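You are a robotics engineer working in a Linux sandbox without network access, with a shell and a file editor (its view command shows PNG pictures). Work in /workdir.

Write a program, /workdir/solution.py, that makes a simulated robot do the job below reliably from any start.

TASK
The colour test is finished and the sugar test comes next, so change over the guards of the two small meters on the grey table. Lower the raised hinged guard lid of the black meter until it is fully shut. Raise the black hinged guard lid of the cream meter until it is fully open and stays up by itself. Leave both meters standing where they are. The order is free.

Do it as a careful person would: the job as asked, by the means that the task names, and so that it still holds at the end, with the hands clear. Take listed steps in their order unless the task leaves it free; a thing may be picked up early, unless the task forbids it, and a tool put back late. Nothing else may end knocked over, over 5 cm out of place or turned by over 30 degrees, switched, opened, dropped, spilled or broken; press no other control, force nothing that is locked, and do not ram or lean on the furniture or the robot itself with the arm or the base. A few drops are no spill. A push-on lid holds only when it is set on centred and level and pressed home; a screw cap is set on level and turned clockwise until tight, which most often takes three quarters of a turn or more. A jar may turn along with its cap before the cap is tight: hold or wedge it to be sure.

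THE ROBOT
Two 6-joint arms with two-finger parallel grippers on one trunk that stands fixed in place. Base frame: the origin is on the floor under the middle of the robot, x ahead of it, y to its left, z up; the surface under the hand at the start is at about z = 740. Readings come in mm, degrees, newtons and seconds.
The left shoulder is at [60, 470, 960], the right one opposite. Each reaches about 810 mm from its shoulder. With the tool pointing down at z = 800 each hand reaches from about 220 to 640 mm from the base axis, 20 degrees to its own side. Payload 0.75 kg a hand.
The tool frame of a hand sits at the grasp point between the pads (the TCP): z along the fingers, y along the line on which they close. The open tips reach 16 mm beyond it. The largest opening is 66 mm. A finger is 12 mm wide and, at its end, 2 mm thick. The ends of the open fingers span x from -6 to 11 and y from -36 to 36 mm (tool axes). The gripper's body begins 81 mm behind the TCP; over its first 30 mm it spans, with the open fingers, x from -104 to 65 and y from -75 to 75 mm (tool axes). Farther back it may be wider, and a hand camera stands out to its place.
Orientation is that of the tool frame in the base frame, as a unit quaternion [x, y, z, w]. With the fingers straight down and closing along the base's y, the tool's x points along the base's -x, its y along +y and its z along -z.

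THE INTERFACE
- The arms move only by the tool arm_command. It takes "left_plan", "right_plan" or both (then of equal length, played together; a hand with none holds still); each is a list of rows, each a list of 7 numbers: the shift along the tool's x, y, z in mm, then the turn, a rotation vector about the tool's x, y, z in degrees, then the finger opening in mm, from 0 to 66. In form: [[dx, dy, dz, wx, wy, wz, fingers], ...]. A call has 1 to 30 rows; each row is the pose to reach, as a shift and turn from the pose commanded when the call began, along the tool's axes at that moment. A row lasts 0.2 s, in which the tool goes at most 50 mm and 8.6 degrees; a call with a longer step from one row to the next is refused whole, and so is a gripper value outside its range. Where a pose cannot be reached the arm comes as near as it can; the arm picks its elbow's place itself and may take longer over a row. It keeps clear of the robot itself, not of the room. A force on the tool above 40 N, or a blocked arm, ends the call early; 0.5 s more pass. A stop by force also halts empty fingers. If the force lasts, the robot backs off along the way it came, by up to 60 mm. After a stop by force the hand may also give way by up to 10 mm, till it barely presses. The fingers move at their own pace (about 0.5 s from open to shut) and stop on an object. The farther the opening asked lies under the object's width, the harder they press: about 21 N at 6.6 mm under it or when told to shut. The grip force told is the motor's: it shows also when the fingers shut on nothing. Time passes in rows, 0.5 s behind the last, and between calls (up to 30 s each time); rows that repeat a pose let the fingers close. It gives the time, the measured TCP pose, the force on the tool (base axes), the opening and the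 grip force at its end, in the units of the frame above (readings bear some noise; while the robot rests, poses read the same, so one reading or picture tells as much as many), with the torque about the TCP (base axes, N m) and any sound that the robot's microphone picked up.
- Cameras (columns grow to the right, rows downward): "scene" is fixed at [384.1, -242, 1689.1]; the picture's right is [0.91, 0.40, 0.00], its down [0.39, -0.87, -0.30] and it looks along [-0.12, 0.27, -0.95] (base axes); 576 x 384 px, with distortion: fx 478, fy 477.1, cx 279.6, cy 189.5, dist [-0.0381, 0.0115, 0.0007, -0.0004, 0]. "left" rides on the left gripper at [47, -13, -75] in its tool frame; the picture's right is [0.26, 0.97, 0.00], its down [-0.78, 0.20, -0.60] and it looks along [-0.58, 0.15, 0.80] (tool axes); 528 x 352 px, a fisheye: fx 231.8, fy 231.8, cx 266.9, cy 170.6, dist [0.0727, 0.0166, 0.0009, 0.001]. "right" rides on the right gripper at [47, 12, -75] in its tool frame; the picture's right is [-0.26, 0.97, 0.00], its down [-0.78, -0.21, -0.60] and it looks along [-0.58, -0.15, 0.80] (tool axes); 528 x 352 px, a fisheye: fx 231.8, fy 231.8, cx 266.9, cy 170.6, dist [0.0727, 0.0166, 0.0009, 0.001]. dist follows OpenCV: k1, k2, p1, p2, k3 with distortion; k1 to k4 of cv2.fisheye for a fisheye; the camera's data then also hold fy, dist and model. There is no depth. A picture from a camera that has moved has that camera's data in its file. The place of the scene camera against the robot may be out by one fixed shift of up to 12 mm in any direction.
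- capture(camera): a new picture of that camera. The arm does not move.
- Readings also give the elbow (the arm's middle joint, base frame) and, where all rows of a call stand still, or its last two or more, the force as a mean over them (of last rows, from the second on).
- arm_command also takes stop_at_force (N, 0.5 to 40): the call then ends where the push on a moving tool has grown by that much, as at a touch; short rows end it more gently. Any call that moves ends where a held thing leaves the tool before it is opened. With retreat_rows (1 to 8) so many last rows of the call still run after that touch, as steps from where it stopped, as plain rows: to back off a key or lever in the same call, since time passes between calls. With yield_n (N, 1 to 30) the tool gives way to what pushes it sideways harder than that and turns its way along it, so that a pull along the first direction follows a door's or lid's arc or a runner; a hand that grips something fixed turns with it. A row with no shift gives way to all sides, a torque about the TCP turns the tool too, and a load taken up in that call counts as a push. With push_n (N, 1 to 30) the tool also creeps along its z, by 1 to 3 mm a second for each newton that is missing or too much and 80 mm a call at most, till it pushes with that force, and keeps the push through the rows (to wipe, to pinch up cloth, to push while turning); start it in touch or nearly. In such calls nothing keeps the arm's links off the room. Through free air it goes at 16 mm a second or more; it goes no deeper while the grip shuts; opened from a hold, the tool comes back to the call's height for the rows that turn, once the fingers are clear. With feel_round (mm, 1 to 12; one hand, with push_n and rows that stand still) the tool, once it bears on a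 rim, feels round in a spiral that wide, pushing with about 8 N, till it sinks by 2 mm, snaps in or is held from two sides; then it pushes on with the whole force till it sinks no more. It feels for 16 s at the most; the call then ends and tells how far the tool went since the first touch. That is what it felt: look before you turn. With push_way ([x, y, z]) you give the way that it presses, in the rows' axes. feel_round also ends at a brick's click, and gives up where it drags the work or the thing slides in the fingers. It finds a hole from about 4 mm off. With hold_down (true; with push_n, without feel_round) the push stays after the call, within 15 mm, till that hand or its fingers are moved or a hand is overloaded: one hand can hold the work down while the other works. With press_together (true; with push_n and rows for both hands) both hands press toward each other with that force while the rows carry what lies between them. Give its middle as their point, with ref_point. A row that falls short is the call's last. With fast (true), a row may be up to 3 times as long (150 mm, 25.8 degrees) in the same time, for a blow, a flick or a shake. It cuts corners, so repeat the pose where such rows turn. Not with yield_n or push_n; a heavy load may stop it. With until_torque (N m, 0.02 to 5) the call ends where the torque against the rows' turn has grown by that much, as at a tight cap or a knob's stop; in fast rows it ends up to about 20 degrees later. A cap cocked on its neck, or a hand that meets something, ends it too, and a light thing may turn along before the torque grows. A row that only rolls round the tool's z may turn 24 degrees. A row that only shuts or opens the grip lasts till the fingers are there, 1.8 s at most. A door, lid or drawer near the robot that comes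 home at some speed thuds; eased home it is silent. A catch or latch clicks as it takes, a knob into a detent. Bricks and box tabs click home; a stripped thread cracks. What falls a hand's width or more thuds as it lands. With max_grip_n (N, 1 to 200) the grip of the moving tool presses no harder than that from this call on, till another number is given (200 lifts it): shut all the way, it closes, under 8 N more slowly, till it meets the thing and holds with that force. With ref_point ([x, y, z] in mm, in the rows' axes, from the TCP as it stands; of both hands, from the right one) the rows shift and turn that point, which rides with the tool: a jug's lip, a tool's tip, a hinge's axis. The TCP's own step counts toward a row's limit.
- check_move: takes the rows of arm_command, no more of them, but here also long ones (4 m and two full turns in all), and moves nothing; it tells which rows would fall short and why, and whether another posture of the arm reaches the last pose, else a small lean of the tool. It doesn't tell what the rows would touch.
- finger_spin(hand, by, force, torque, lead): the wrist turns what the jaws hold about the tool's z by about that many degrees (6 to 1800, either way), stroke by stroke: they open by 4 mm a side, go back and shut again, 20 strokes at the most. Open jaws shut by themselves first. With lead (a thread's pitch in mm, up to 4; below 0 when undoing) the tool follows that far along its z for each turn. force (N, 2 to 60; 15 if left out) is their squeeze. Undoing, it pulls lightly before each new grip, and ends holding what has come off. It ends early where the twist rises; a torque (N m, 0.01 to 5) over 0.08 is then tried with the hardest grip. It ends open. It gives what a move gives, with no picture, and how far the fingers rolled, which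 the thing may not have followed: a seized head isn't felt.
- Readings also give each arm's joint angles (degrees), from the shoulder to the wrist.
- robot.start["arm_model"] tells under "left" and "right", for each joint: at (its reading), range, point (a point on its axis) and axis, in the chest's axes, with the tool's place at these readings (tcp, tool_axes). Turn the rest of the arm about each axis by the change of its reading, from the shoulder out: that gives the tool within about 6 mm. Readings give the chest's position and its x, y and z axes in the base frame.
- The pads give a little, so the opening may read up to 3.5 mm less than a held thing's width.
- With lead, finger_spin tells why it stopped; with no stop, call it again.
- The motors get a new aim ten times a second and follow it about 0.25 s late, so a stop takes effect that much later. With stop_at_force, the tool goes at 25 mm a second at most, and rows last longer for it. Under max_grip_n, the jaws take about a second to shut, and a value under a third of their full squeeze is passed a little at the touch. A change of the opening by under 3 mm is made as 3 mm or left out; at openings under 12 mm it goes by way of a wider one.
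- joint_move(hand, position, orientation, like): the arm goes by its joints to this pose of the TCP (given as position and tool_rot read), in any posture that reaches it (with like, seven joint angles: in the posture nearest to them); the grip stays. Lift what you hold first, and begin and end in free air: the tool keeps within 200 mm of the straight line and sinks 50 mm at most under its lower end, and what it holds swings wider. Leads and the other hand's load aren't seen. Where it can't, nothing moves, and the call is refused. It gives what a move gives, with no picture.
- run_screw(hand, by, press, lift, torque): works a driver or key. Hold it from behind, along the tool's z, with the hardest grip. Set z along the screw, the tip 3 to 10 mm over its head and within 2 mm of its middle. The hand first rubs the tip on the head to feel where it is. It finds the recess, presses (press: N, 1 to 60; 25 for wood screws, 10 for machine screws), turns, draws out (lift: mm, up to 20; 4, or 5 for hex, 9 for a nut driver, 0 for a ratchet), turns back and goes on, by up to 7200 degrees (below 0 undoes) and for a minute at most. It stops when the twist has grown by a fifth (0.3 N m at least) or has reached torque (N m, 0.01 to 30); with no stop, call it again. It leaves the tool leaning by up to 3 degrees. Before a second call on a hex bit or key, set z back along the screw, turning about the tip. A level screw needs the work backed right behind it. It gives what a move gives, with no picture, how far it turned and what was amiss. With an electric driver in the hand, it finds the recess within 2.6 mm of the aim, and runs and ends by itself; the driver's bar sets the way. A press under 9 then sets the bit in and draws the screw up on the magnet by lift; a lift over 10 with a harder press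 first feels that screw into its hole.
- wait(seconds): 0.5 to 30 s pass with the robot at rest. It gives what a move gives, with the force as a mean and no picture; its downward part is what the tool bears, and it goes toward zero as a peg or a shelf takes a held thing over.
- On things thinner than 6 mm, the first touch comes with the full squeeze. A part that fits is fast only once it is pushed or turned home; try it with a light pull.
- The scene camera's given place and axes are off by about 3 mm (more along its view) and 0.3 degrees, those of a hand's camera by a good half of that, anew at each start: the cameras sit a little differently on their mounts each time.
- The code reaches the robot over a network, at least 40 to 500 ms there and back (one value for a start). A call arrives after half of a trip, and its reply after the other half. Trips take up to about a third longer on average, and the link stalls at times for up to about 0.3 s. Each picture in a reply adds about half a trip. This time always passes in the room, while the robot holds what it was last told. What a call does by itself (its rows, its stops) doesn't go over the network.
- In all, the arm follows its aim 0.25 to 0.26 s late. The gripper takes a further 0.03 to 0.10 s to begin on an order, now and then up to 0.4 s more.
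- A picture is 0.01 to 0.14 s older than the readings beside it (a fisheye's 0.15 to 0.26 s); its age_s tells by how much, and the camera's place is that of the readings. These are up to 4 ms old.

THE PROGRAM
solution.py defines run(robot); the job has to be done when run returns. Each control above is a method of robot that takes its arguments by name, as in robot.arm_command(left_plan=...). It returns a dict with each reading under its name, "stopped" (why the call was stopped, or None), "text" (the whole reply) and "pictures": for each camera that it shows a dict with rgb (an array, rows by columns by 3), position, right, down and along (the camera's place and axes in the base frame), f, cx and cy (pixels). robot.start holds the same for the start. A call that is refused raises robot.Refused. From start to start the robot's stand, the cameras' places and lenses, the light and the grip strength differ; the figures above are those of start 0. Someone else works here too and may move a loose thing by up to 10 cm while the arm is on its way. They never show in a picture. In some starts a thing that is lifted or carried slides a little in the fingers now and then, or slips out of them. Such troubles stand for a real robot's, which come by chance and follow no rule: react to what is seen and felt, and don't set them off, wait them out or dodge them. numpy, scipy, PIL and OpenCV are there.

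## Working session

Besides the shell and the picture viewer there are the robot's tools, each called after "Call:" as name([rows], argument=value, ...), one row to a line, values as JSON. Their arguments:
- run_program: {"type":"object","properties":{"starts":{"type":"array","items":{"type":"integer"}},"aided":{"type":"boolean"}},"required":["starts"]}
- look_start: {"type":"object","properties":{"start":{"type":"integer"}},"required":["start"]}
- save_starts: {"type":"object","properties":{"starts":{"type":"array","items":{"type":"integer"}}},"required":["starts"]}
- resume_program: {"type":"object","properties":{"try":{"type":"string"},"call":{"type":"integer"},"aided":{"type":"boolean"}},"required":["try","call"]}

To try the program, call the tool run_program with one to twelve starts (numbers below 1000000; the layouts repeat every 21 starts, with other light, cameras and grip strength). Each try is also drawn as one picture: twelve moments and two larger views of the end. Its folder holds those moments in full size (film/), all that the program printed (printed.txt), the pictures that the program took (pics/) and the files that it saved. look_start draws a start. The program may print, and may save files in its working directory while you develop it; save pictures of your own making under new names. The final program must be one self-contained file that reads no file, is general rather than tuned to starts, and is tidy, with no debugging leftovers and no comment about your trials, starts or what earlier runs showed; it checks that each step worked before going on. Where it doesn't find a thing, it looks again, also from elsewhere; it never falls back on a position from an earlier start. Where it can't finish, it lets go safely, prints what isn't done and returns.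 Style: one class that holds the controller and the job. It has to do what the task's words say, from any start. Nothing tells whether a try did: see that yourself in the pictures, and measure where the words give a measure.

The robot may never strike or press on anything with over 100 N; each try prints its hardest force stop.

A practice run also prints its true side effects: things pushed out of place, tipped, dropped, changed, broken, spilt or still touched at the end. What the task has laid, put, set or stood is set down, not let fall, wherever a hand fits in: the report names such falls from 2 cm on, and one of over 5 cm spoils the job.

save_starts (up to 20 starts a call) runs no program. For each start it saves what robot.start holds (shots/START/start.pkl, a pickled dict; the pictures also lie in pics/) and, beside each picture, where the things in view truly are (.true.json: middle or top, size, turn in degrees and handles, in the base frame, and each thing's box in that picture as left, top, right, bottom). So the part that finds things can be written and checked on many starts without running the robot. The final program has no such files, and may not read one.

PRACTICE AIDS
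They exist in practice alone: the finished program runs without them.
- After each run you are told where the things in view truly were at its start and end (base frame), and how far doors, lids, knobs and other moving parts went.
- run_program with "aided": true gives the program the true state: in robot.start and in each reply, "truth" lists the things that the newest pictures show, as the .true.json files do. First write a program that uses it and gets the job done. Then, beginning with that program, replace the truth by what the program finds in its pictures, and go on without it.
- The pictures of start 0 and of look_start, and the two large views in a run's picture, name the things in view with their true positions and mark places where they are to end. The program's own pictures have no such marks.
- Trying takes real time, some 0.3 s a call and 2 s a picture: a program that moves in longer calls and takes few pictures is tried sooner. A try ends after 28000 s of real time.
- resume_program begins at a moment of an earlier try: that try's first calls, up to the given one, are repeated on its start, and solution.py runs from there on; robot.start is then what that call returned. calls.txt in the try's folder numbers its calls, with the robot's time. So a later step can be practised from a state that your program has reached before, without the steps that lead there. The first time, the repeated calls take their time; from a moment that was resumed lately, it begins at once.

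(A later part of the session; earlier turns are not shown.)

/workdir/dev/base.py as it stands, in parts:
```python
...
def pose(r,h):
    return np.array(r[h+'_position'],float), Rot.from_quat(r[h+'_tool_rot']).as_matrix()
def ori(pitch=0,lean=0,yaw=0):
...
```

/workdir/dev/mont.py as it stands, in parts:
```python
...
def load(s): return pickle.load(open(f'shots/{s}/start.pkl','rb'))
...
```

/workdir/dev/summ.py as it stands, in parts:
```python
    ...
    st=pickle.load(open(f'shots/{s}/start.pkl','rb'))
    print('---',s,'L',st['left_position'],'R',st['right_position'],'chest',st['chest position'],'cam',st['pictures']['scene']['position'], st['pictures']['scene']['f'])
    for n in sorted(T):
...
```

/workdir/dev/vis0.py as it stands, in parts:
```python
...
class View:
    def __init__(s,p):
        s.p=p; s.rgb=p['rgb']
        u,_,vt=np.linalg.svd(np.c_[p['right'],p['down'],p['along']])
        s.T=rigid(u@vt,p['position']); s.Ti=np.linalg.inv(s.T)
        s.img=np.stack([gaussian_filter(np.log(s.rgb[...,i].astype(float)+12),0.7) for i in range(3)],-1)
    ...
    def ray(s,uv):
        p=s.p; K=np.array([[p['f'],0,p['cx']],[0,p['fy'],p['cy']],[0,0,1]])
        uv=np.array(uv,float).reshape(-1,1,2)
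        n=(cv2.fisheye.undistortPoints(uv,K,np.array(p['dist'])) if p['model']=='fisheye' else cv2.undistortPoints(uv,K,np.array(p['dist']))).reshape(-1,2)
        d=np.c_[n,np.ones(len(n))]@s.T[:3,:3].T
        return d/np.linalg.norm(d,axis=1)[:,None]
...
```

View /workdir/dev/left.png

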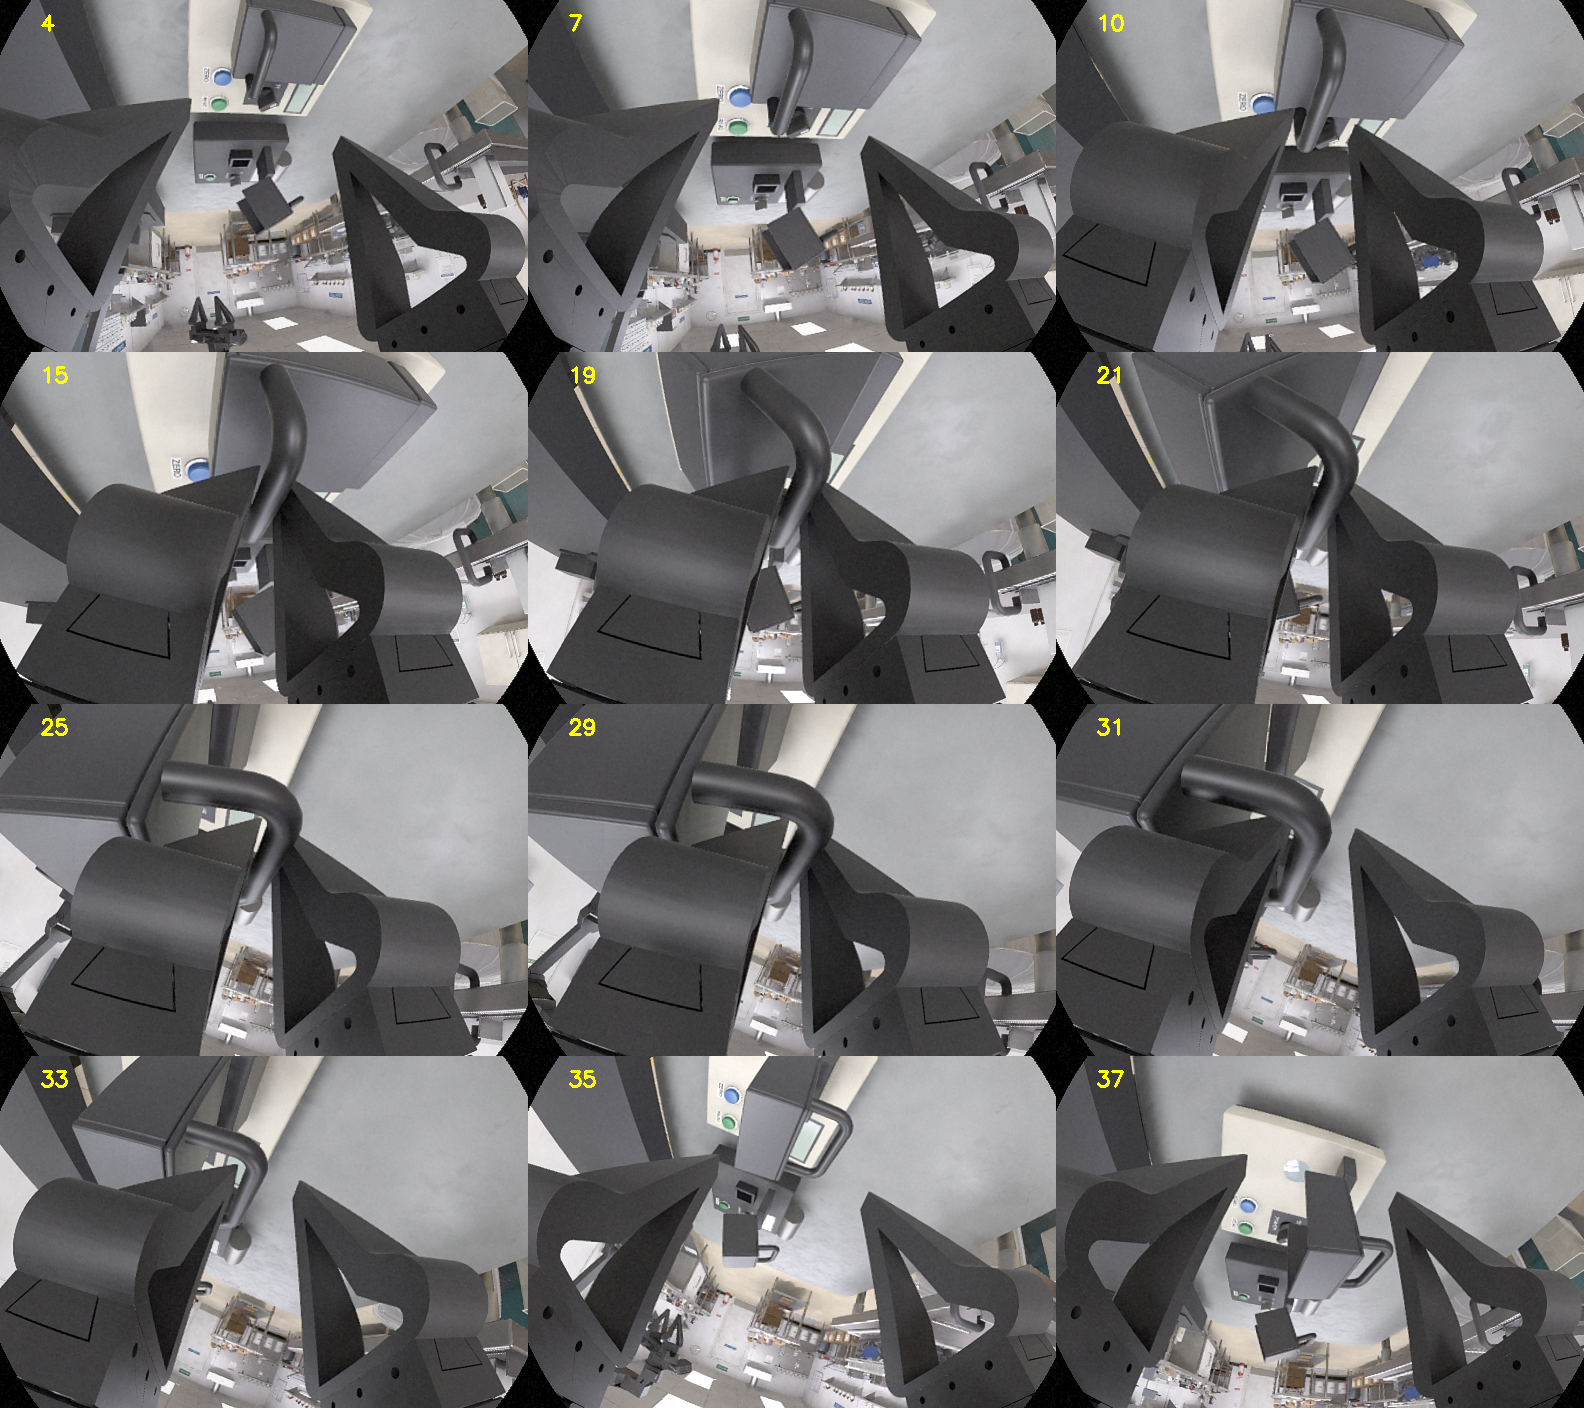

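View /workdir/dev/right.png

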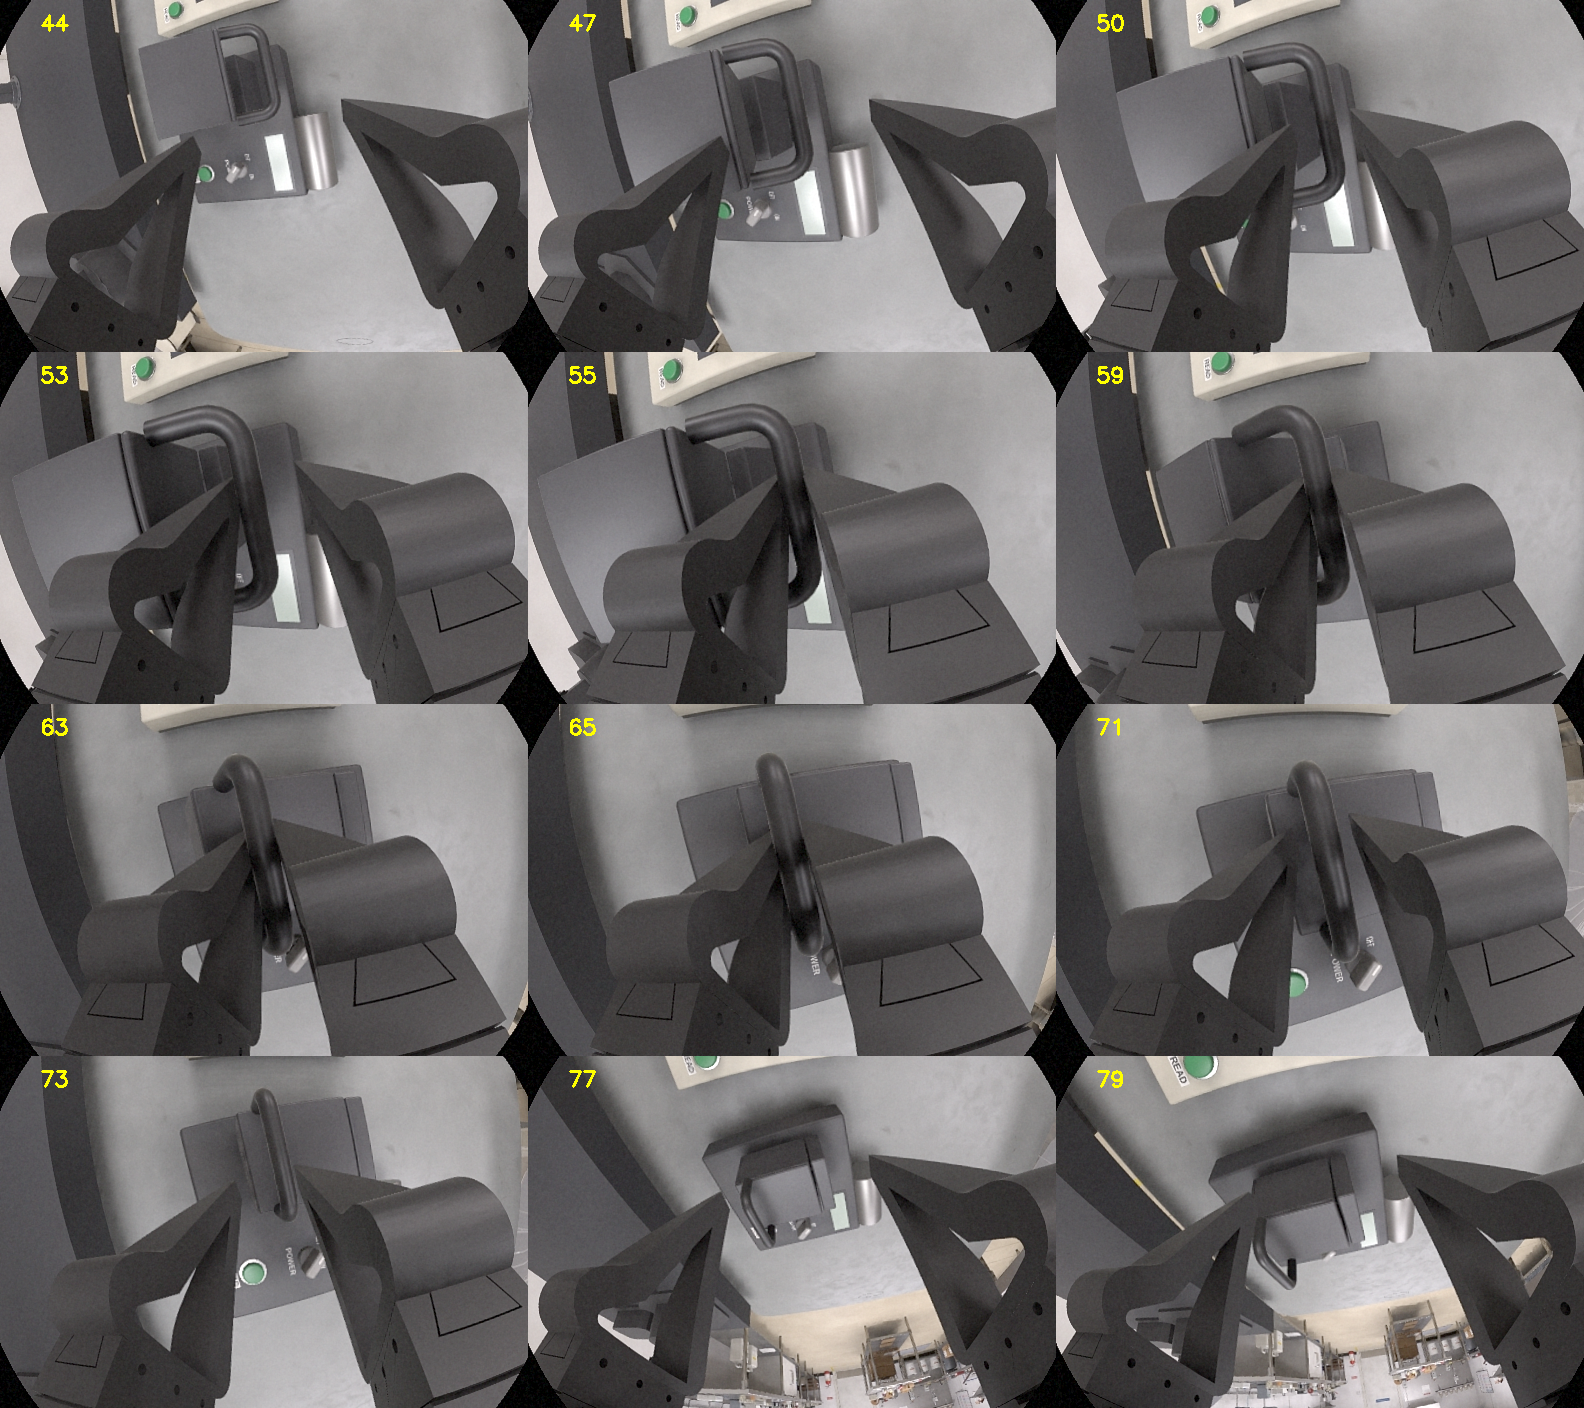

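```bash
cd /workdir && python3 - <<'E'
import pickle,cv2,numpy as np
L=pickle.load(open('runs/004_start0/log.pkl','rb'))
for i,r in enumerate(L):
    if 'heard' in r: print(i,r['heard'])
def crop(i,c,x0,y0,w=280,h=260,k=3):
    im=L[i]['pictures'][c]['rgb'][y0:y0+h,x0:x0+w,::-1]
    im=(255*(im/255.)**0.55).astype(np.uint8)
    im=cv2.resize(im,None,fx=k,fy=k,interpolation=cv2.INTER_CUBIC)
    for x in range((x0+19)//20*20,x0+w,20):
        cv2.putText(im,str(x),(int((x-x0+.5)*k)-12,12),0,0.4,(0,0,255),1)
        for y in range((y0+19)//20*20,y0+h,20): cv2.circle(im,(int((x-x0+.5)*k),int((y-y0+.5)*k)),1,(0,0,255),-1)
    for y in range((y0+19)//20*20,y0+h,20): cv2.putText(im,str(y),(0,int((y-y0+.5)*k)+4),0,0.4,(0,0,255),1)
    return im
cv2.imwrite('dev/z.png',np.hstack([crop(44,'right',0,90),crop(53,'right',0,90)]))
print(L[43]['right_gripper_width'],L[52]['right_gripper_width'])
E
```

```text
64 thud
66.0 26.0
```

View /workdir/dev/z.png

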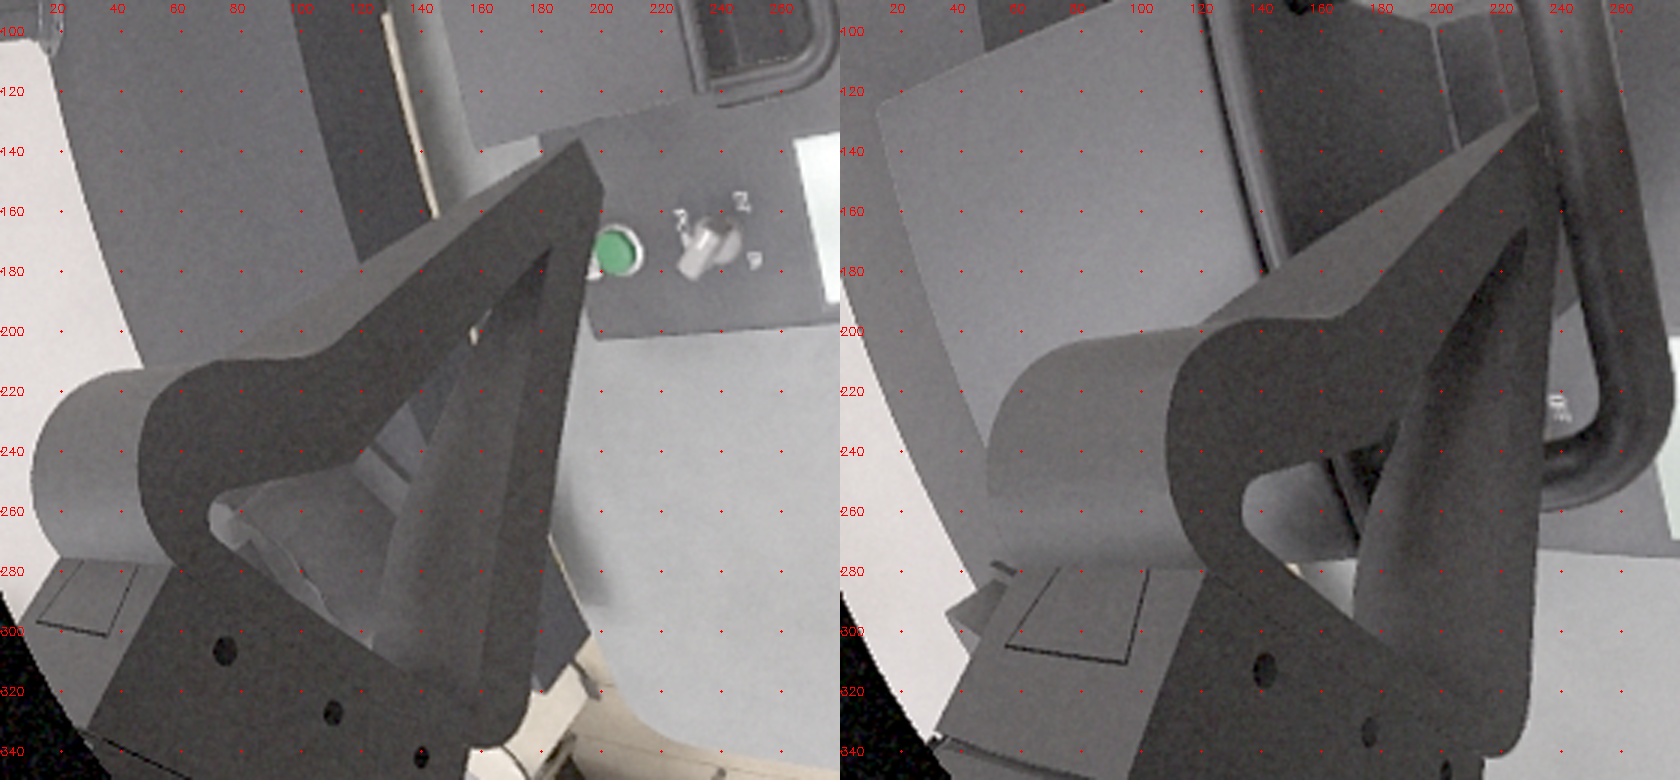

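```bash
cd /workdir && cat > dev/fing.py <<'E'
import sys; sys.path.insert(0,'dev')
from vis0 import *
from base import pose
import pickle
np.set_printoptions(precision=1,suppress=True)
L=pickle.load(open('runs/004_start0/log.pkl','rb'))
def toolrays(i,uv):
    v=View(L[i]['pictures']['right']); p,R=pose(L[i-1],'right')
    return R.T@(v.T[:3,3]-p), v.ray(uv)@R
A=[(193,136),(200,152),(105,207),(70,211),(46,245),(58,279),(75,306),(110,327),(176,318),(160,338),(12,297),(35,301),(10,250),(21,276),(80,203),(30,332)]
B=[(232,124),(239,141),(167,194),(133,197),(108,235),(121,279),(141,313),(176,333),(229,325),(218,341),(55,305),(95,311),(49,245),(60,280),(121,197),(97,347)]
o1,d1=toolrays(44,A); o2,d2=toolrays(53,B); o2=o2-[0,20,0]
print(o1,o2)
for a,b,q in zip(d1,d2,A):
    t=np.linalg.lstsq(np.c_[a,-b],o2-o1,rcond=None)[0]
    print(q,o1+a*t[0],o2+b*t[1],' on pad plane',o1+a*(-33-o1[1])/a[1])
E
python3 dev/fing.py
```

```text
[ 47.1  11.9 -76.2] [ 46.9  -8.  -76.1]
(193, 136) [  7.5 -34.9  19.2] [  7.7 -34.9  19.3]  on pad plane [  9.1 -33.   15.2]
(200, 152) [ -0.3 -33.9  16.3] [ -0.1 -33.9  16.4]  on pad plane [  0.6 -33.   14.5]
(105, 207) [ 21.1 -37.4 -40.7] [ 21.  -37.4 -40.9]  on pad plane [ 23.4 -33.  -43.9]
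(70, 211) [ 27.5 -38.4 -48.2] [ 27.3 -38.4 -48.3]  on pad plane [ 29.6 -33.  -51.2]
(46, 245) [ 27.  -39.1 -57.3] [ 27.4 -39.1 -57. ]  on pad plane [ 29.4 -33.  -59.6]
(58, 279) [ 20.1 -40.4 -60.9] [ 20.2 -40.4 -60.7]  on pad plane [ 23.9 -33.  -63.1]
(75, 306) [ 13.8 -39.8 -63.8] [ 13.7 -39.8 -64. ]  on pad plane [ 18.1 -33.  -65.5]
(110, 327) [  2.6 -39.2 -64.1] [  2.6 -39.2 -64.1]  on pad plane [  8.  -33.  -65.6]
(176, 318) [-22.4 -38.4 -51.9] [-23.  -38.7 -54.2]  on pad plane [-15.  -33.  -54.5]
(160, 338) [-17.6 -39.2 -60.4] [-17.6 -39.2 -60.6]  on pad plane [ -9.7 -33.  -62.3]
(12, 297) [ 21.  -54.4 -66.9] [ 20.9 -54.4 -67. ]  on pad plane [ 29.4 -33.  -69.9]
(35, 301) [ 21.4 -42.  -66.9] [ 21.3 -42.  -67.1]  on pad plane [ 25.7 -33.  -68.5]
(10, 250) [ 27.1 -56.7 -58.1] [ 27.2 -56.7 -57.9]  on pad plane [ 34.  -33.  -64.3]
(21, 276) [ 19.8 -60.  -60.6] [ 19.6 -60.  -61. ]  on pad plane [ 30.  -33.  -66.5]
(80, 203) [ 17.9 -60.3 -31.2] [ 16.8 -60.3 -32. ]  on pad plane [ 28.9 -33.  -48.2]
(30, 332) [ 20.6 -39.4 -72.7] [ 20.6 -39.4 -72.2]  on pad plane [ 23.9 -33.  -73.1]
```

```bash
cd /workdir && cat > dev/vis.py <<'E'
import cv2
import numpy as np
from scipy.spatial.transform import Rotation as Rot

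# Looks of the materials: log brightness, yellowness, greenness against the grey table.
TABLE, BLACK, CREAM, GLASS, GREEN, BLUE, WHITE = range(7)
LOOKS = np.array([[0, 0, 0], [-.9, 0, 0], [.35, .5, .1], [.35, .1, .25], [-.2, .3, 1.2], [-.3, -1.5, 0], [.5, 0, 0]])

def unit(v):
    return v / (np.linalg.norm(v, axis=-1, keepdims=True) + 1e-12)

def rigid(rotation=np.eye(3), shift=(0, 0, 0)):
    T = np.eye(4)
    T[:3, :3], T[:3, 3] = rotation, shift
    return T

def turn(axis, degrees):
    return Rot.from_euler(axis, degrees, degrees=True).as_matrix()

def apply(T, points):
    return points @ T[:3, :3].T + T[:3, 3]

class Model:
    def __init__(self, hinge, handle, full, button, top):
        self.hinge, self.handle, self.full, self.button, self.top = np.array(hinge, float), np.array(handle, float), full, np.array(button, float), top
        self.solids = []
        self.pieces = []
    def edge(self, a, b, lid, radius=0.0, n=None):
        a, b = np.array(a, float), np.array(b, float)
        count = n or max(1, round(np.linalg.norm(b - a) / 18))
        s = (np.arange(count * 5) + 1.0) / (count * 5 + 1)
        for part in (a + s[:, None] * (b - a)).reshape(count, 5, 3):
            self.pieces.append((part, np.tile(unit(b - a), (5, 1)), radius, lid))
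    def outline(self, lo, hi, lid, skip=(), bevel=0):
        for k in range(3):
            i, j = [m for m in range(3) if m != k]
            for u in (0, 1):
                for v in (0, 1):
                    a = np.array(lo, float)
                    a[i], a[j] = (lo, hi)[u][i], (lo, hi)[v][j]
                    b = a.copy(); b[k] = hi[k]
                    if (k, u, v) not in skip:
                        self.edge(a, b, lid, n=self.counts(hi[k]-lo[k]))
    def counts(self,l): return None
    def box(self, lo, hi, look, lid=False, edges=True):
        self.solids.append(('box', np.array(lo, float), np.array(hi, float), look, lid))
        if edges:
            self.outline(lo, hi, lid)
    def plate(self, x0, x1, y0, y1, z, look, edges=True):
        self.box((x0, y0, z - .1), (x1, y1, z), look, edges=False)
        c = [(x0, y0, z), (x1, y0, z), (x1, y1, z), (x0, y1, z)]
        for k in range(4 * edges):
            self.edge(c[k - 1], c[k], False)
    def disc(self, centre, radius, look):
        self.solids.append(('disc', np.array(centre, float), radius, look, False))
        t = np.linspace(0, 2 * np.pi, 30, endpoint=False).reshape(6, 5, 1)
        for a in t:
            self.pieces.append((centre + radius * np.hstack([np.cos(a), np.sin(a), 0 * a]), np.hstack([-np.sin(a), np.cos(a), 0 * a]), 0.0, False))
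    def tube(self, a, b, radius, look, lid=False):
        self.solids.append(('tube', np.array([a, b], float), radius, look, lid))
        self.edge(a, b, lid, radius); self.edge(a, b, lid, -radius)
    def hood(self, lo, hi, span, radius=5.0, wall=3.0, bend=10):
        (x0, y0, z0), (x1, y1, z1) = lo, hi
        for a, b in [((x0, y0, z1 - wall), hi), (lo, (x0 + wall, y1, z1)), (lo, (x1, y0 + wall, z1)), ((x0, y1 - wall, z0), hi)]:
            self.box(a, b, BLACK, True, False)
        self.outline(lo, hi, True, skip=[(1, 1, 0)])
        x, y, z = self.handle
        self.tube((x, y - span + bend, z), (x, y + span - bend, z), radius, BLACK, True)
        for side in (-span, span):
            self.tube((x, y + side, z1), (x, y + side, z - bend), radius, BLACK, True)
    def done(self):
        self.points, self.tangents, self.radii, self.on_lid = (np.array(v) for v in zip(*self.pieces))
        return self
    def lid_frame(self, angle):
        R = turn('y', angle)
        return rigid(R, self.hinge - R @ self.hinge)
    def trace(self, eye, rays, angle):
        """Distance and material of the first thing that each ray meets."""
        depth, looks = np.full(len(rays), 1e9), np.full(len(rays), TABLE)
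        back = np.linalg.inv(self.lid_frame(angle))
        frames = {False: (eye, rays + 1e-9), True: (apply(back, eye), rays @ back[:3, :3].T + 1e-9)}
        for kind, a, b, look, lid in self.solids:
            o, d = frames[lid]
            if kind == 'box':
                t0, t1 = (a - o) / d, (b - o) / d
                t = np.minimum(t0, t1).max(1)
                hit = t <= np.maximum(t0, t1).min(1)
            elif kind == 'disc':
                t = (a[2] - o[2]) / d[:, 2]
                hit = np.linalg.norm(o + t[:, None] * d - a, axis=1) < b
            else:
                axis = unit(a[1] - a[0])
                across, offset = d - np.outer(d @ axis, axis), a[0] - o - axis * ((a[0] - o) @ axis)
                t = across @ offset / ((across ** 2).sum(1) + 1e-9)
                along = (o + t[:, None] * d - a[0]) @ axis
                hit = (np.linalg.norm(t[:, None] * across - offset, axis=1) < b) & (along > 0) & (along < np.linalg.norm(a[1] - a[0]))
            hit &= (t > 0) & (t < depth)
            depth[hit], looks[hit] = t[hit], look
        return depth, looks
    def edges(self, eye, angle):
        """Edge points and their outward directions as seen from the eye."""
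        frame = self.lid_frame(angle)
        lid = self.on_lid[:, None, None]
        points = np.where(lid, apply(frame, self.points), self.points)
        tangents = np.where(lid, self.tangents @ frame[:3, :3].T, self.tangents)
        across = unit(np.cross(tangents, points - eye))
        return points + across * self.radii[:, None, None], across

CP = dict(bx=95, by=100, top=45, px0=-17.5, px1=38, py0=-78.5, py1=-23.5, dx0=53, dx1=79, dy0=-90, dy1=-10, fr=3, lx0=-46, lx1=45, ly=39, lz0=45.5, lz1=87, wx0=48, wx1=60, wy=39, wz=87, span=34, hx=-30, hz=121, r=5, br=10, bz=53)
BP = dict(bx=90, by=100, top=50, dx0=48, dx1=74, dy0=-89, dy1=-11, lx0=-36, lx1=39, ly=38, lz0=50.5, lz1=110, wx0=43, wx1=55, wy=34, wz=108, span=33, hx=-25.2, hz=143.1, r=5, br=10, bz=58, rr=14, rz=52,
          cx=111, cz=28, cr=21, cy0=-88, cy1=8, kx0=-21, kx1=22, ky=21.5, kz=66)
def cream(p=CP):
    p=type('P',(),p)
    m = Model((46, 50, 87), (p.hx, 50, p.hz), 110, (-52, -75, 53), 45)
    m.box((-p.bx, -p.by, 0), (p.bx, p.by, p.top), CREAM)
    m.plate(p.px0, p.px1, p.py0, p.py1, p.top+.5, BLACK)
    m.plate(p.dx0-p.fr, p.dx1+p.fr, p.dy0-p.fr, p.dy1+p.fr, p.top+.5, BLACK)
    m.plate(p.dx0, p.dx1, p.dy0, p.dy1, p.top+1, GLASS)
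    m.disc((-52, -75, p.bz), p.br, GREEN); m.disc((-52, -25, p.bz), p.br, BLUE)
    m.box((p.wx0, 50-p.wy, p.top), (p.wx1, 50+p.wy, p.wz), BLACK)
    m.hood((p.lx0, 50-p.ly, p.lz0), (p.lx1, 50+p.ly, p.lz1), p.span, p.r)
    return m.done()
def black(p=BP):
    p=type('P',(),p)
    m = Model((41, 50, 110), (p.hx, 50, p.hz), 115, (-55, -50, 58), 50)
    m.box((-p.bx, -p.by, 0), (p.bx, p.by, p.top), BLACK)
    m.plate(p.dx0, p.dx1, p.dy0, p.dy1, p.top+1, GLASS)
    m.disc((-55, -50, p.rz), p.rr, WHITE); m.disc((-55, -50, p.bz), p.br, GREEN)
    m.tube((p.cx,p.cy0,p.cz),(p.cx,p.cy1,p.cz),p.cr,TABLE)
    m.box((p.kx0,50-p.ky,p.top),(p.kx1,50+p.ky,p.kz),BLACK)
    m.box((p.wx0, 50-p.wy, p.top), (p.wx1, 50+p.wy, p.wz), BLACK)
    m.hood((p.lx0, 50-p.ly, p.lz0), (p.lx1, 50+p.ly, p.lz1), p.span, p.r)
    return m.done()

# A finger's corners in the tool frame; y counts outward from its pad.
FINGER = np.array([(x, y, z) for x, ys, z in [(10, (-1, 3), 19), (-8, (-1, 3), 19), (23, (2, 24), -38), (30, (3, 27), -50), (30, (3, 29), -60), (23, (3, 45), -74), (-26, (3, 45), -60)] for y in ys], float)

class View:
    def __init__(self, picture, tool=None, opening=66):
        self.p = picture
        u, _, vt = np.linalg.svd(np.c_[picture['right'], picture['down'], picture['along']])
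        self.frame = rigid(u @ vt, picture['position'])
        self.back = np.linalg.inv(self.frame)
        r, g, b = cv2.split(cv2.GaussianBlur(np.log(picture['rgb'].astype(np.float32) + 12), (0, 0), .7))
        self.looks = np.dstack([(r + g + b) / 3, cv2.GaussianBlur(3 * ((r + g) / 2 - b), (0, 0), .8), cv2.GaussianBlur(3 * (g - (r + b) / 2), (0, 0), .8)])
        h, w = r.shape
        self.free = np.zeros((h, w), np.float32)
        self.free[2:-2, 2:-2] = 1
        if tool is not None:
            rows, columns = np.mgrid[:h, :w]
            self.free[np.hypot(columns - picture['cx'], rows - picture['cy']) > 1.13 * picture['f']] = 0
            for side in (-1, 1):
                corners = apply(tool, (FINGER + (0, opening / 2, 0)) * (1, side, 1))
                for part in (corners[[0,1,2,3,4,5,12,13]], corners[4:]):
                    mix = (part[:, None] + part[None]).reshape(-1, 3) / 2
                    cv2.fillConvexPoly(self.free, cv2.convexHull(np.round(self.project(mix)).astype(np.int32)), 0)
            self.free = cv2.erode(self.free, np.ones((3, 3), np.uint8))
    def project(self, points):
        q, p = apply(self.back, points), self.p
        d = p['dist']
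        if p['model'] == 'fisheye':
            r = np.hypot(q[..., 0], q[..., 1]) + 1e-9
            theta = np.arctan2(r, q[..., 2])
            k = theta * np.polyval([*d[3::-1], 1], theta ** 2) / r
            x, y = q[..., 0] * k, q[..., 1] * k
        else:
            a, b = q[..., 0] / q[..., 2], q[..., 1] / q[..., 2]
            r2 = a * a + b * b
            k = np.polyval([d[4], d[1], d[0], 1], r2)
            x, y = a * k + 2 * d[2] * a * b + d[3] * (r2 + 2 * a * a), b * k + d[2] * (r2 + 2 * b * b) + 2 * d[3] * a * b
        return np.stack([p['f'] * x + p['cx'], p['fy'] * y + p['cy']], -1)
    def rays(self, pixels):
        p = self.p
        K = np.array([[p['f'], 0, p['cx']], [0, p['fy'], p['cy']], [0, 0, 1]])
        undo = cv2.fisheye.undistortPoints if p['model'] == 'fisheye' else cv2.undistortPoints
        flat = undo(np.array(pixels, float).reshape(-1, 1, 2), K, np.array(p['dist'], float)).reshape(-1, 2)
        return unit(np.c_[flat, np.ones(len(flat))] @ self.frame[:3, :3].T)
    @staticmethod
    def sample(image, pixels):
        grid = np.clip(pixels, -9, 9999).reshape(len(pixels), -1, 2).astype(np.float32)
        values = cv2.remap(image, grid, None, cv2.INTER_LINEAR)
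        return values.reshape(pixels.shape[:-1] + image.shape[2:])

    def match(self, model, pose, angle, reach):
        """For each visible piece of edge: how far across it the picture shows it, and how clearly."""
        eye = apply(np.linalg.inv(pose), self.frame[:3, 3])
        points, across = model.edges(eye, angle)
        pixels = self.project(apply(pose, points))
        distance = np.linalg.norm(points - eye, axis=-1)
        step = across * (distance / self.p['f'])[..., None]
        depth, looks = model.trace(eye, unit(np.stack([points + step, points - step]) - eye).reshape(-1, 3), angle)
        depth, looks = depth.reshape(2, -1, 5), looks.reshape(2, -1, 5)
        seen = (depth.max(0) > distance - 4) & (self.sample(self.free, pixels) > .99)
        along = pixels[:, -1] - pixels[:, 0]
        keep = (seen.sum(1) >= 4) & (np.linalg.norm(along, axis=1) > 2)
        run = np.gradient(pixels, axis=1)
        normals = unit(run[..., ::-1] * (1, -1))
        normals *= np.sign(((self.project(apply(pose, points + step)) - pixels) * normals).sum(-1))[..., None]
        index = np.flatnonzero(keep)
        if len(index) < 6:
            return None
        pixels, normals = pixels[keep], normals[keep]
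        expect = (LOOKS[looks[0, keep]] - LOOKS[looks[1, keep]]).mean(1)
        offsets = np.arange(-reach - 1.5, reach + 1.6, .5)
        where = pixels[:, :, None] + normals[:, :, None] * offsets[:, None]
        profile = self.sample(self.looks, where).mean(1)
        free = self.sample(self.free, where).min(1) > .99
        slope = profile[:, 4:] - profile[:, :-4]
        known = np.linalg.norm(expect, axis=1) > .3
        response = np.where(known[:, None], np.einsum('ijk,ik->ij', slope, unit(expect)), np.abs(slope[..., 0]))
        response = np.maximum(response, 0) * (free[:, 4:] & free[:, :-4])
        offsets = offsets[3:-3]
        left, middle, right = response[:, :-2], response[:, 1:-1], response[:, 2:]
        clear = middle ** 2 / (middle ** 2 + np.where(known, .12, .07)[:, None] ** 2) * ((middle >= left) & (middle > right))
        best = np.argmax(clear * np.exp(-.5 * (offsets / reach) ** 2), axis=1)
        rows = np.arange(len(best))
        a, b, c = left[rows, best], middle[rows, best], right[rows, best]
        miss = offsets[best] + np.clip(.25 * (a - c) / np.minimum(a - 2 * b + c, -1e-6), -.25, .25)
        return dict(index=index, points=points[keep], pixels=pixels, normals=normals, miss=miss, weight=clear[rows, best] * np.where(known, 1, .5), known=known, lid=model.on_lid[keep])

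    def fit(self, model, pose, angle, spread, reaches=(10, 10, 7, 7, 4, 4, 3, 2, 2)):
        """Moves the model onto the picture's edges. spread: how freely (mm, degrees) each of the 7 unknowns may change."""
        steps = np.eye(7) * .05
        total = np.zeros(7)
        centre = rigid(shift=model.hinge)
        def nudge(pose, v):
            return pose @ centre @ rigid(Rot.from_rotvec(v[3:6], degrees=True).as_matrix(), v[:3]) @ np.linalg.inv(centre)
        for reach in reaches:
            m = self.match(model, pose, angle, reach)
            if m is None:
                return None
            slopes = []
            for v in steps:
                points = np.where(m['lid'][:, None, None], apply(model.lid_frame(v[6]), m['points']), m['points'])
                slopes.append(((self.project(apply(nudge(pose, v), points)) - m['pixels']) * m['normals']).sum(-1).mean(1) / .05)
            J, prior, change = np.array(slopes).T, np.diag(1 / np.array(spread, float) ** 2), np.zeros(7)
            for scale in reach * np.array([1, .6, .4, .3, .3]):
                w = m['weight'] / (1 + ((m['miss'] - J @ change) / scale) ** 2) ** 2 / max(1, reach / 3) ** 2
                info = J.T @ (J * w[:, None]) + prior
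                change = np.linalg.solve(info, J.T @ (w * m['miss']) - prior @ total)
            pose, angle, total = nudge(pose, change), angle + change[6], total + change
        m = self.match(model, pose, angle, 2)
        if m is None:
            return None
        good = m['weight'] * np.exp(-.5 * (m['miss'] / 1.0) ** 2)
        return dict(pose=pose, angle=angle, m=m, sd=np.sqrt(np.diag(np.linalg.inv(info))), support=good[m['known']].mean() if m['known'].any() else 0, count=good.sum())
E
cat > dev/tools.py <<'E'
import sys,pickle,json,glob; sys.path.insert(0,'dev')
from vis import *
np.set_printoptions(precision=1,suppress=True,linewidth=160)
def toolT(r,h): return rigid(Rot.from_quat(r[h+'_tool_rot']).as_matrix(),r[h+'_position'])
def tpose(things,name):
    T={t['name']:t for t in things}
    if name+' lid' not in T or name not in T: return None
    yaw=T[name]['yaw']+90; R=turn('z',yaw); c=np.array(T[name]['centre'],float); c[2]=740
    if name[0]=='c': c-=R@[21,0,0]
    return rigid(R,c),T[name+' lid']['now']
def views(log):
    out=[];last=None
    for i,r in enumerate(log):
        if 'left_position' in r: last=r
        for c,p in r['pictures'].items():
            v=View(p) if c=='scene' else View(p,toolT(last,c),last[c+'_gripper_width'])
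            v.cam=c; v.i=i; v.truth=r.get('truth'); v.last=last
            v.tool=None if c=='scene' else toolT(last,c)
            out.append(v)
    return out
def draw(v,fits,k=2,text='',crop=None):
    im=(255*(v.p['rgb'][:,:,::-1]/255.)**0.65).astype(np.uint8)
    im[v.free<.5]=(im[v.free<.5]*[1,.8,.6]).astype(np.uint8)
    im=cv2.resize(im,None,fx=k,fy=k,interpolation=cv2.INTER_CUBIC)
    for f in fits:
        if f is None: continue
        m=f['m']
        for px,ms,w,kn in zip(m['pixels'],m['miss'],m['weight'],m['known']):
            col=(0,255,0) if abs(ms)<.8 and w>.2 else ((0,0,255) if w>.2 else (255,0,255))
            for q in px: cv2.circle(im,tuple(np.round(((q+.5)*k-.5)*16).astype(int)),12,col,-1,cv2.LINE_AA,4)
    if crop is not None:
        c=np.array(crop[:2]); s=crop[2]
        im=cv2.getRectSubPix(im,(int(s*k),int(s*k)),tuple(map(float,c*k)))
    cv2.putText(im,text,(5,18),0,0.6,(0,255,255),2)
    return im
def sheet(ims,n,name='dev/z.png'):
    h=max(i.shape[0] for i in ims);w=max(i.shape[1] for i in ims)
    ims=[cv2.copyMakeBorder(i,0,h-i.shape[0],0,w-i.shape[1],0) for i in ims]
    while len(ims)%n: ims.append(ims[0]*0)
    cv2.imwrite(name,np.vstack([np.hstack(ims[i:i+n]) for i in range(0,len(ims),n)]))
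E
cat > dev/t1.py <<'E'
from tools import *
import time
M={'refractometer':cream(),'colour meter':black()}
V=views(pickle.load(open('runs/003_start0/log.pkl','rb')))
ims=[]
for v in V:
    if v.cam=='scene': continue
    name='refractometer' if v.cam=='left' else 'colour meter'
    tp=tpose(v.truth,name)
    if tp is None: continue
    t=time.time(); f=v.fit(M[name],*tp,[30,30,30,5,5,5,.01],reaches=(16,16,12,10,10,7,7,4,4,3,2,2))
    if f is None: continue
    E=tp[0]@np.linalg.inv(f['pose'])
    print(v.i,v.cam,'sup %.2f n %.0f'%(f['support'],f['count']),'tcp err',apply(E,v.tool[:3,3])-v.tool[:3,3],'rot',Rot.from_matrix(E[:3,:3]).as_rotvec(degrees=True),'sd',f['sd'],'%.2f'%(time.time()-t))
    if v.i in (4,8,12,26,38,42): ims.append(draw(v,[f],2,str(v.i),crop=(264,150,300)))
sheet(ims,3)
E
python3 dev/t1.py
```

```text
4 left sup 0.73 n 99 tcp err [ 3.2 -1.5  6.6] rot [-0.5  0.9  0.2] sd [0.5 0.5 1.2 0.4 0.4 0.2 0. ] 0.08
6 left sup 0.77 n 92 tcp err [ 4.8 -2.1  3.5] rot [-0.9  1.5  0.3] sd [0.3 0.4 0.8 0.4 0.4 0.2 0. ] 0.08
8 left sup 0.67 n 56 tcp err [ 3.2 -1.9  5. ] rot [-0.6  0.9  0.8] sd [0.4 0.4 0.7 0.3 0.3 0.2 0. ] 0.07
10 left sup 0.73 n 46 tcp err [ 2.2 -0.2  5. ] rot [-0.4  0.5  1. ] sd [0.3 0.7 0.6 0.3 0.3 0.3 0. ] 0.07
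12 left sup 0.43 n 43 tcp err [-1.8 20.8 11.8] rot [-1.3  0.1  1.1] sd [0.4 0.9 0.8 0.3 0.4 0.3 0. ] 0.07
14 left sup 0.39 n 30 tcp err [ 0.1 23.9 20.5] rot [ 3.4 -0.   1.3] sd [0.6 1.1 0.7 0.6 0.6 0.8 0. ] 0.07
16 left sup 0.63 n 68 tcp err [5.  0.2 3.3] rot [-1.2  0.8  0.8] sd [0.4 1.  1.  0.3 0.4 0.3 0. ] 0.07
18 left sup 0.67 n 58 tcp err [1.1 5.8 0.7] rot [-1.6  0.4 -0. ] sd [0.4 0.4 0.9 0.4 0.4 0.3 0. ] 0.07
20 left sup 0.65 n 52 tcp err [1.1 5.1 1.2] rot [-1.6  0.7  0.2] sd [0.4 0.4 1.1 0.4 0.3 0.2 0. ] 0.07
22 left sup 0.63 n 32 tcp err [ -9.6 -10.3  38.4] rot [3.2 1.9 2.8] sd [4.4 4.5 7.8 1.4 1.2 0.9 0. ] 0.06
24 right sup 0.70 n 48 tcp err [-4.5 -3.3  1. ] rot [-1.2 -2.3  2.7] sd [0.4 0.5 1.5 0.3 0.3 0.3 0. ] 0.06
26 right sup 0.62 n 44 tcp err [-1.9 -2.9 -0.8] rot [-1.1 -1.6  2.8] sd [0.3 0.5 1.  0.3 0.2 0.3 0. ] 0.07
28 right sup 0.63 n 32 tcp err [-1.3  3.6 -7.6] rot [-3.3 -1.1  3.1] sd [0.3 0.3 1.1 0.2 0.3 0.4 0. ] 0.06
30 right sup 0.63 n 44 tcp err [-1.5  5.5  1.7] rot [-2.3 -1.5  2.9] sd [0.3 0.7 0.8 0.3 0.2 0.3 0. ] 0.07
32 right sup 0.61 n 43 tcp err [-2.8  1.2  4. ] rot [-1.1 -1.9  2.7] sd [0.4 0.9 1.  0.4 0.3 0.3 0. ] 0.07
34 right sup 0.70 n 41 tcp err [-4.2 -2.6  1.4] rot [-1.1 -2.5  2.6] sd [0.6 0.7 1.2 0.5 0.6 0.3 0. ] 0.07
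36 right sup 0.63 n 49 tcp err [-4.3 -3.   1.6] rot [-0.8 -2.6  2.8] sd [0.7 0.5 1.2 0.2 0.3 0.3 0. ] 0.07
38 right sup 0.63 n 56 tcp err [-0.6  3.1 -3.9] rot [-2.6 -2.4  3. ] sd [0.6 0.4 0.9 0.2 0.4 0.2 0. ] 0.07
40 right sup 0.61 n 45 tcp err [-1.6 -9.9 -3.3] rot [ 1.  -1.5  2.6] sd [0.9 0.6 1.5 0.5 0.7 0.3 0. ] 0.07
42 right sup 0.65 n 65 tcp err [ 0.2 -9.1 -2.3] rot [ 1.3 -0.5  2.6] sd [0.4 0.6 1.  0.4 0.3 0.3 0. ] 0.07
44 right sup 0.69 n 42 tcp err [ 2.7 -2.6 -3.6] rot [ 0.4 -0.5  2.7] sd [0.4 0.7 1.  0.4 0.3 0.3 0. ] 0.07
```

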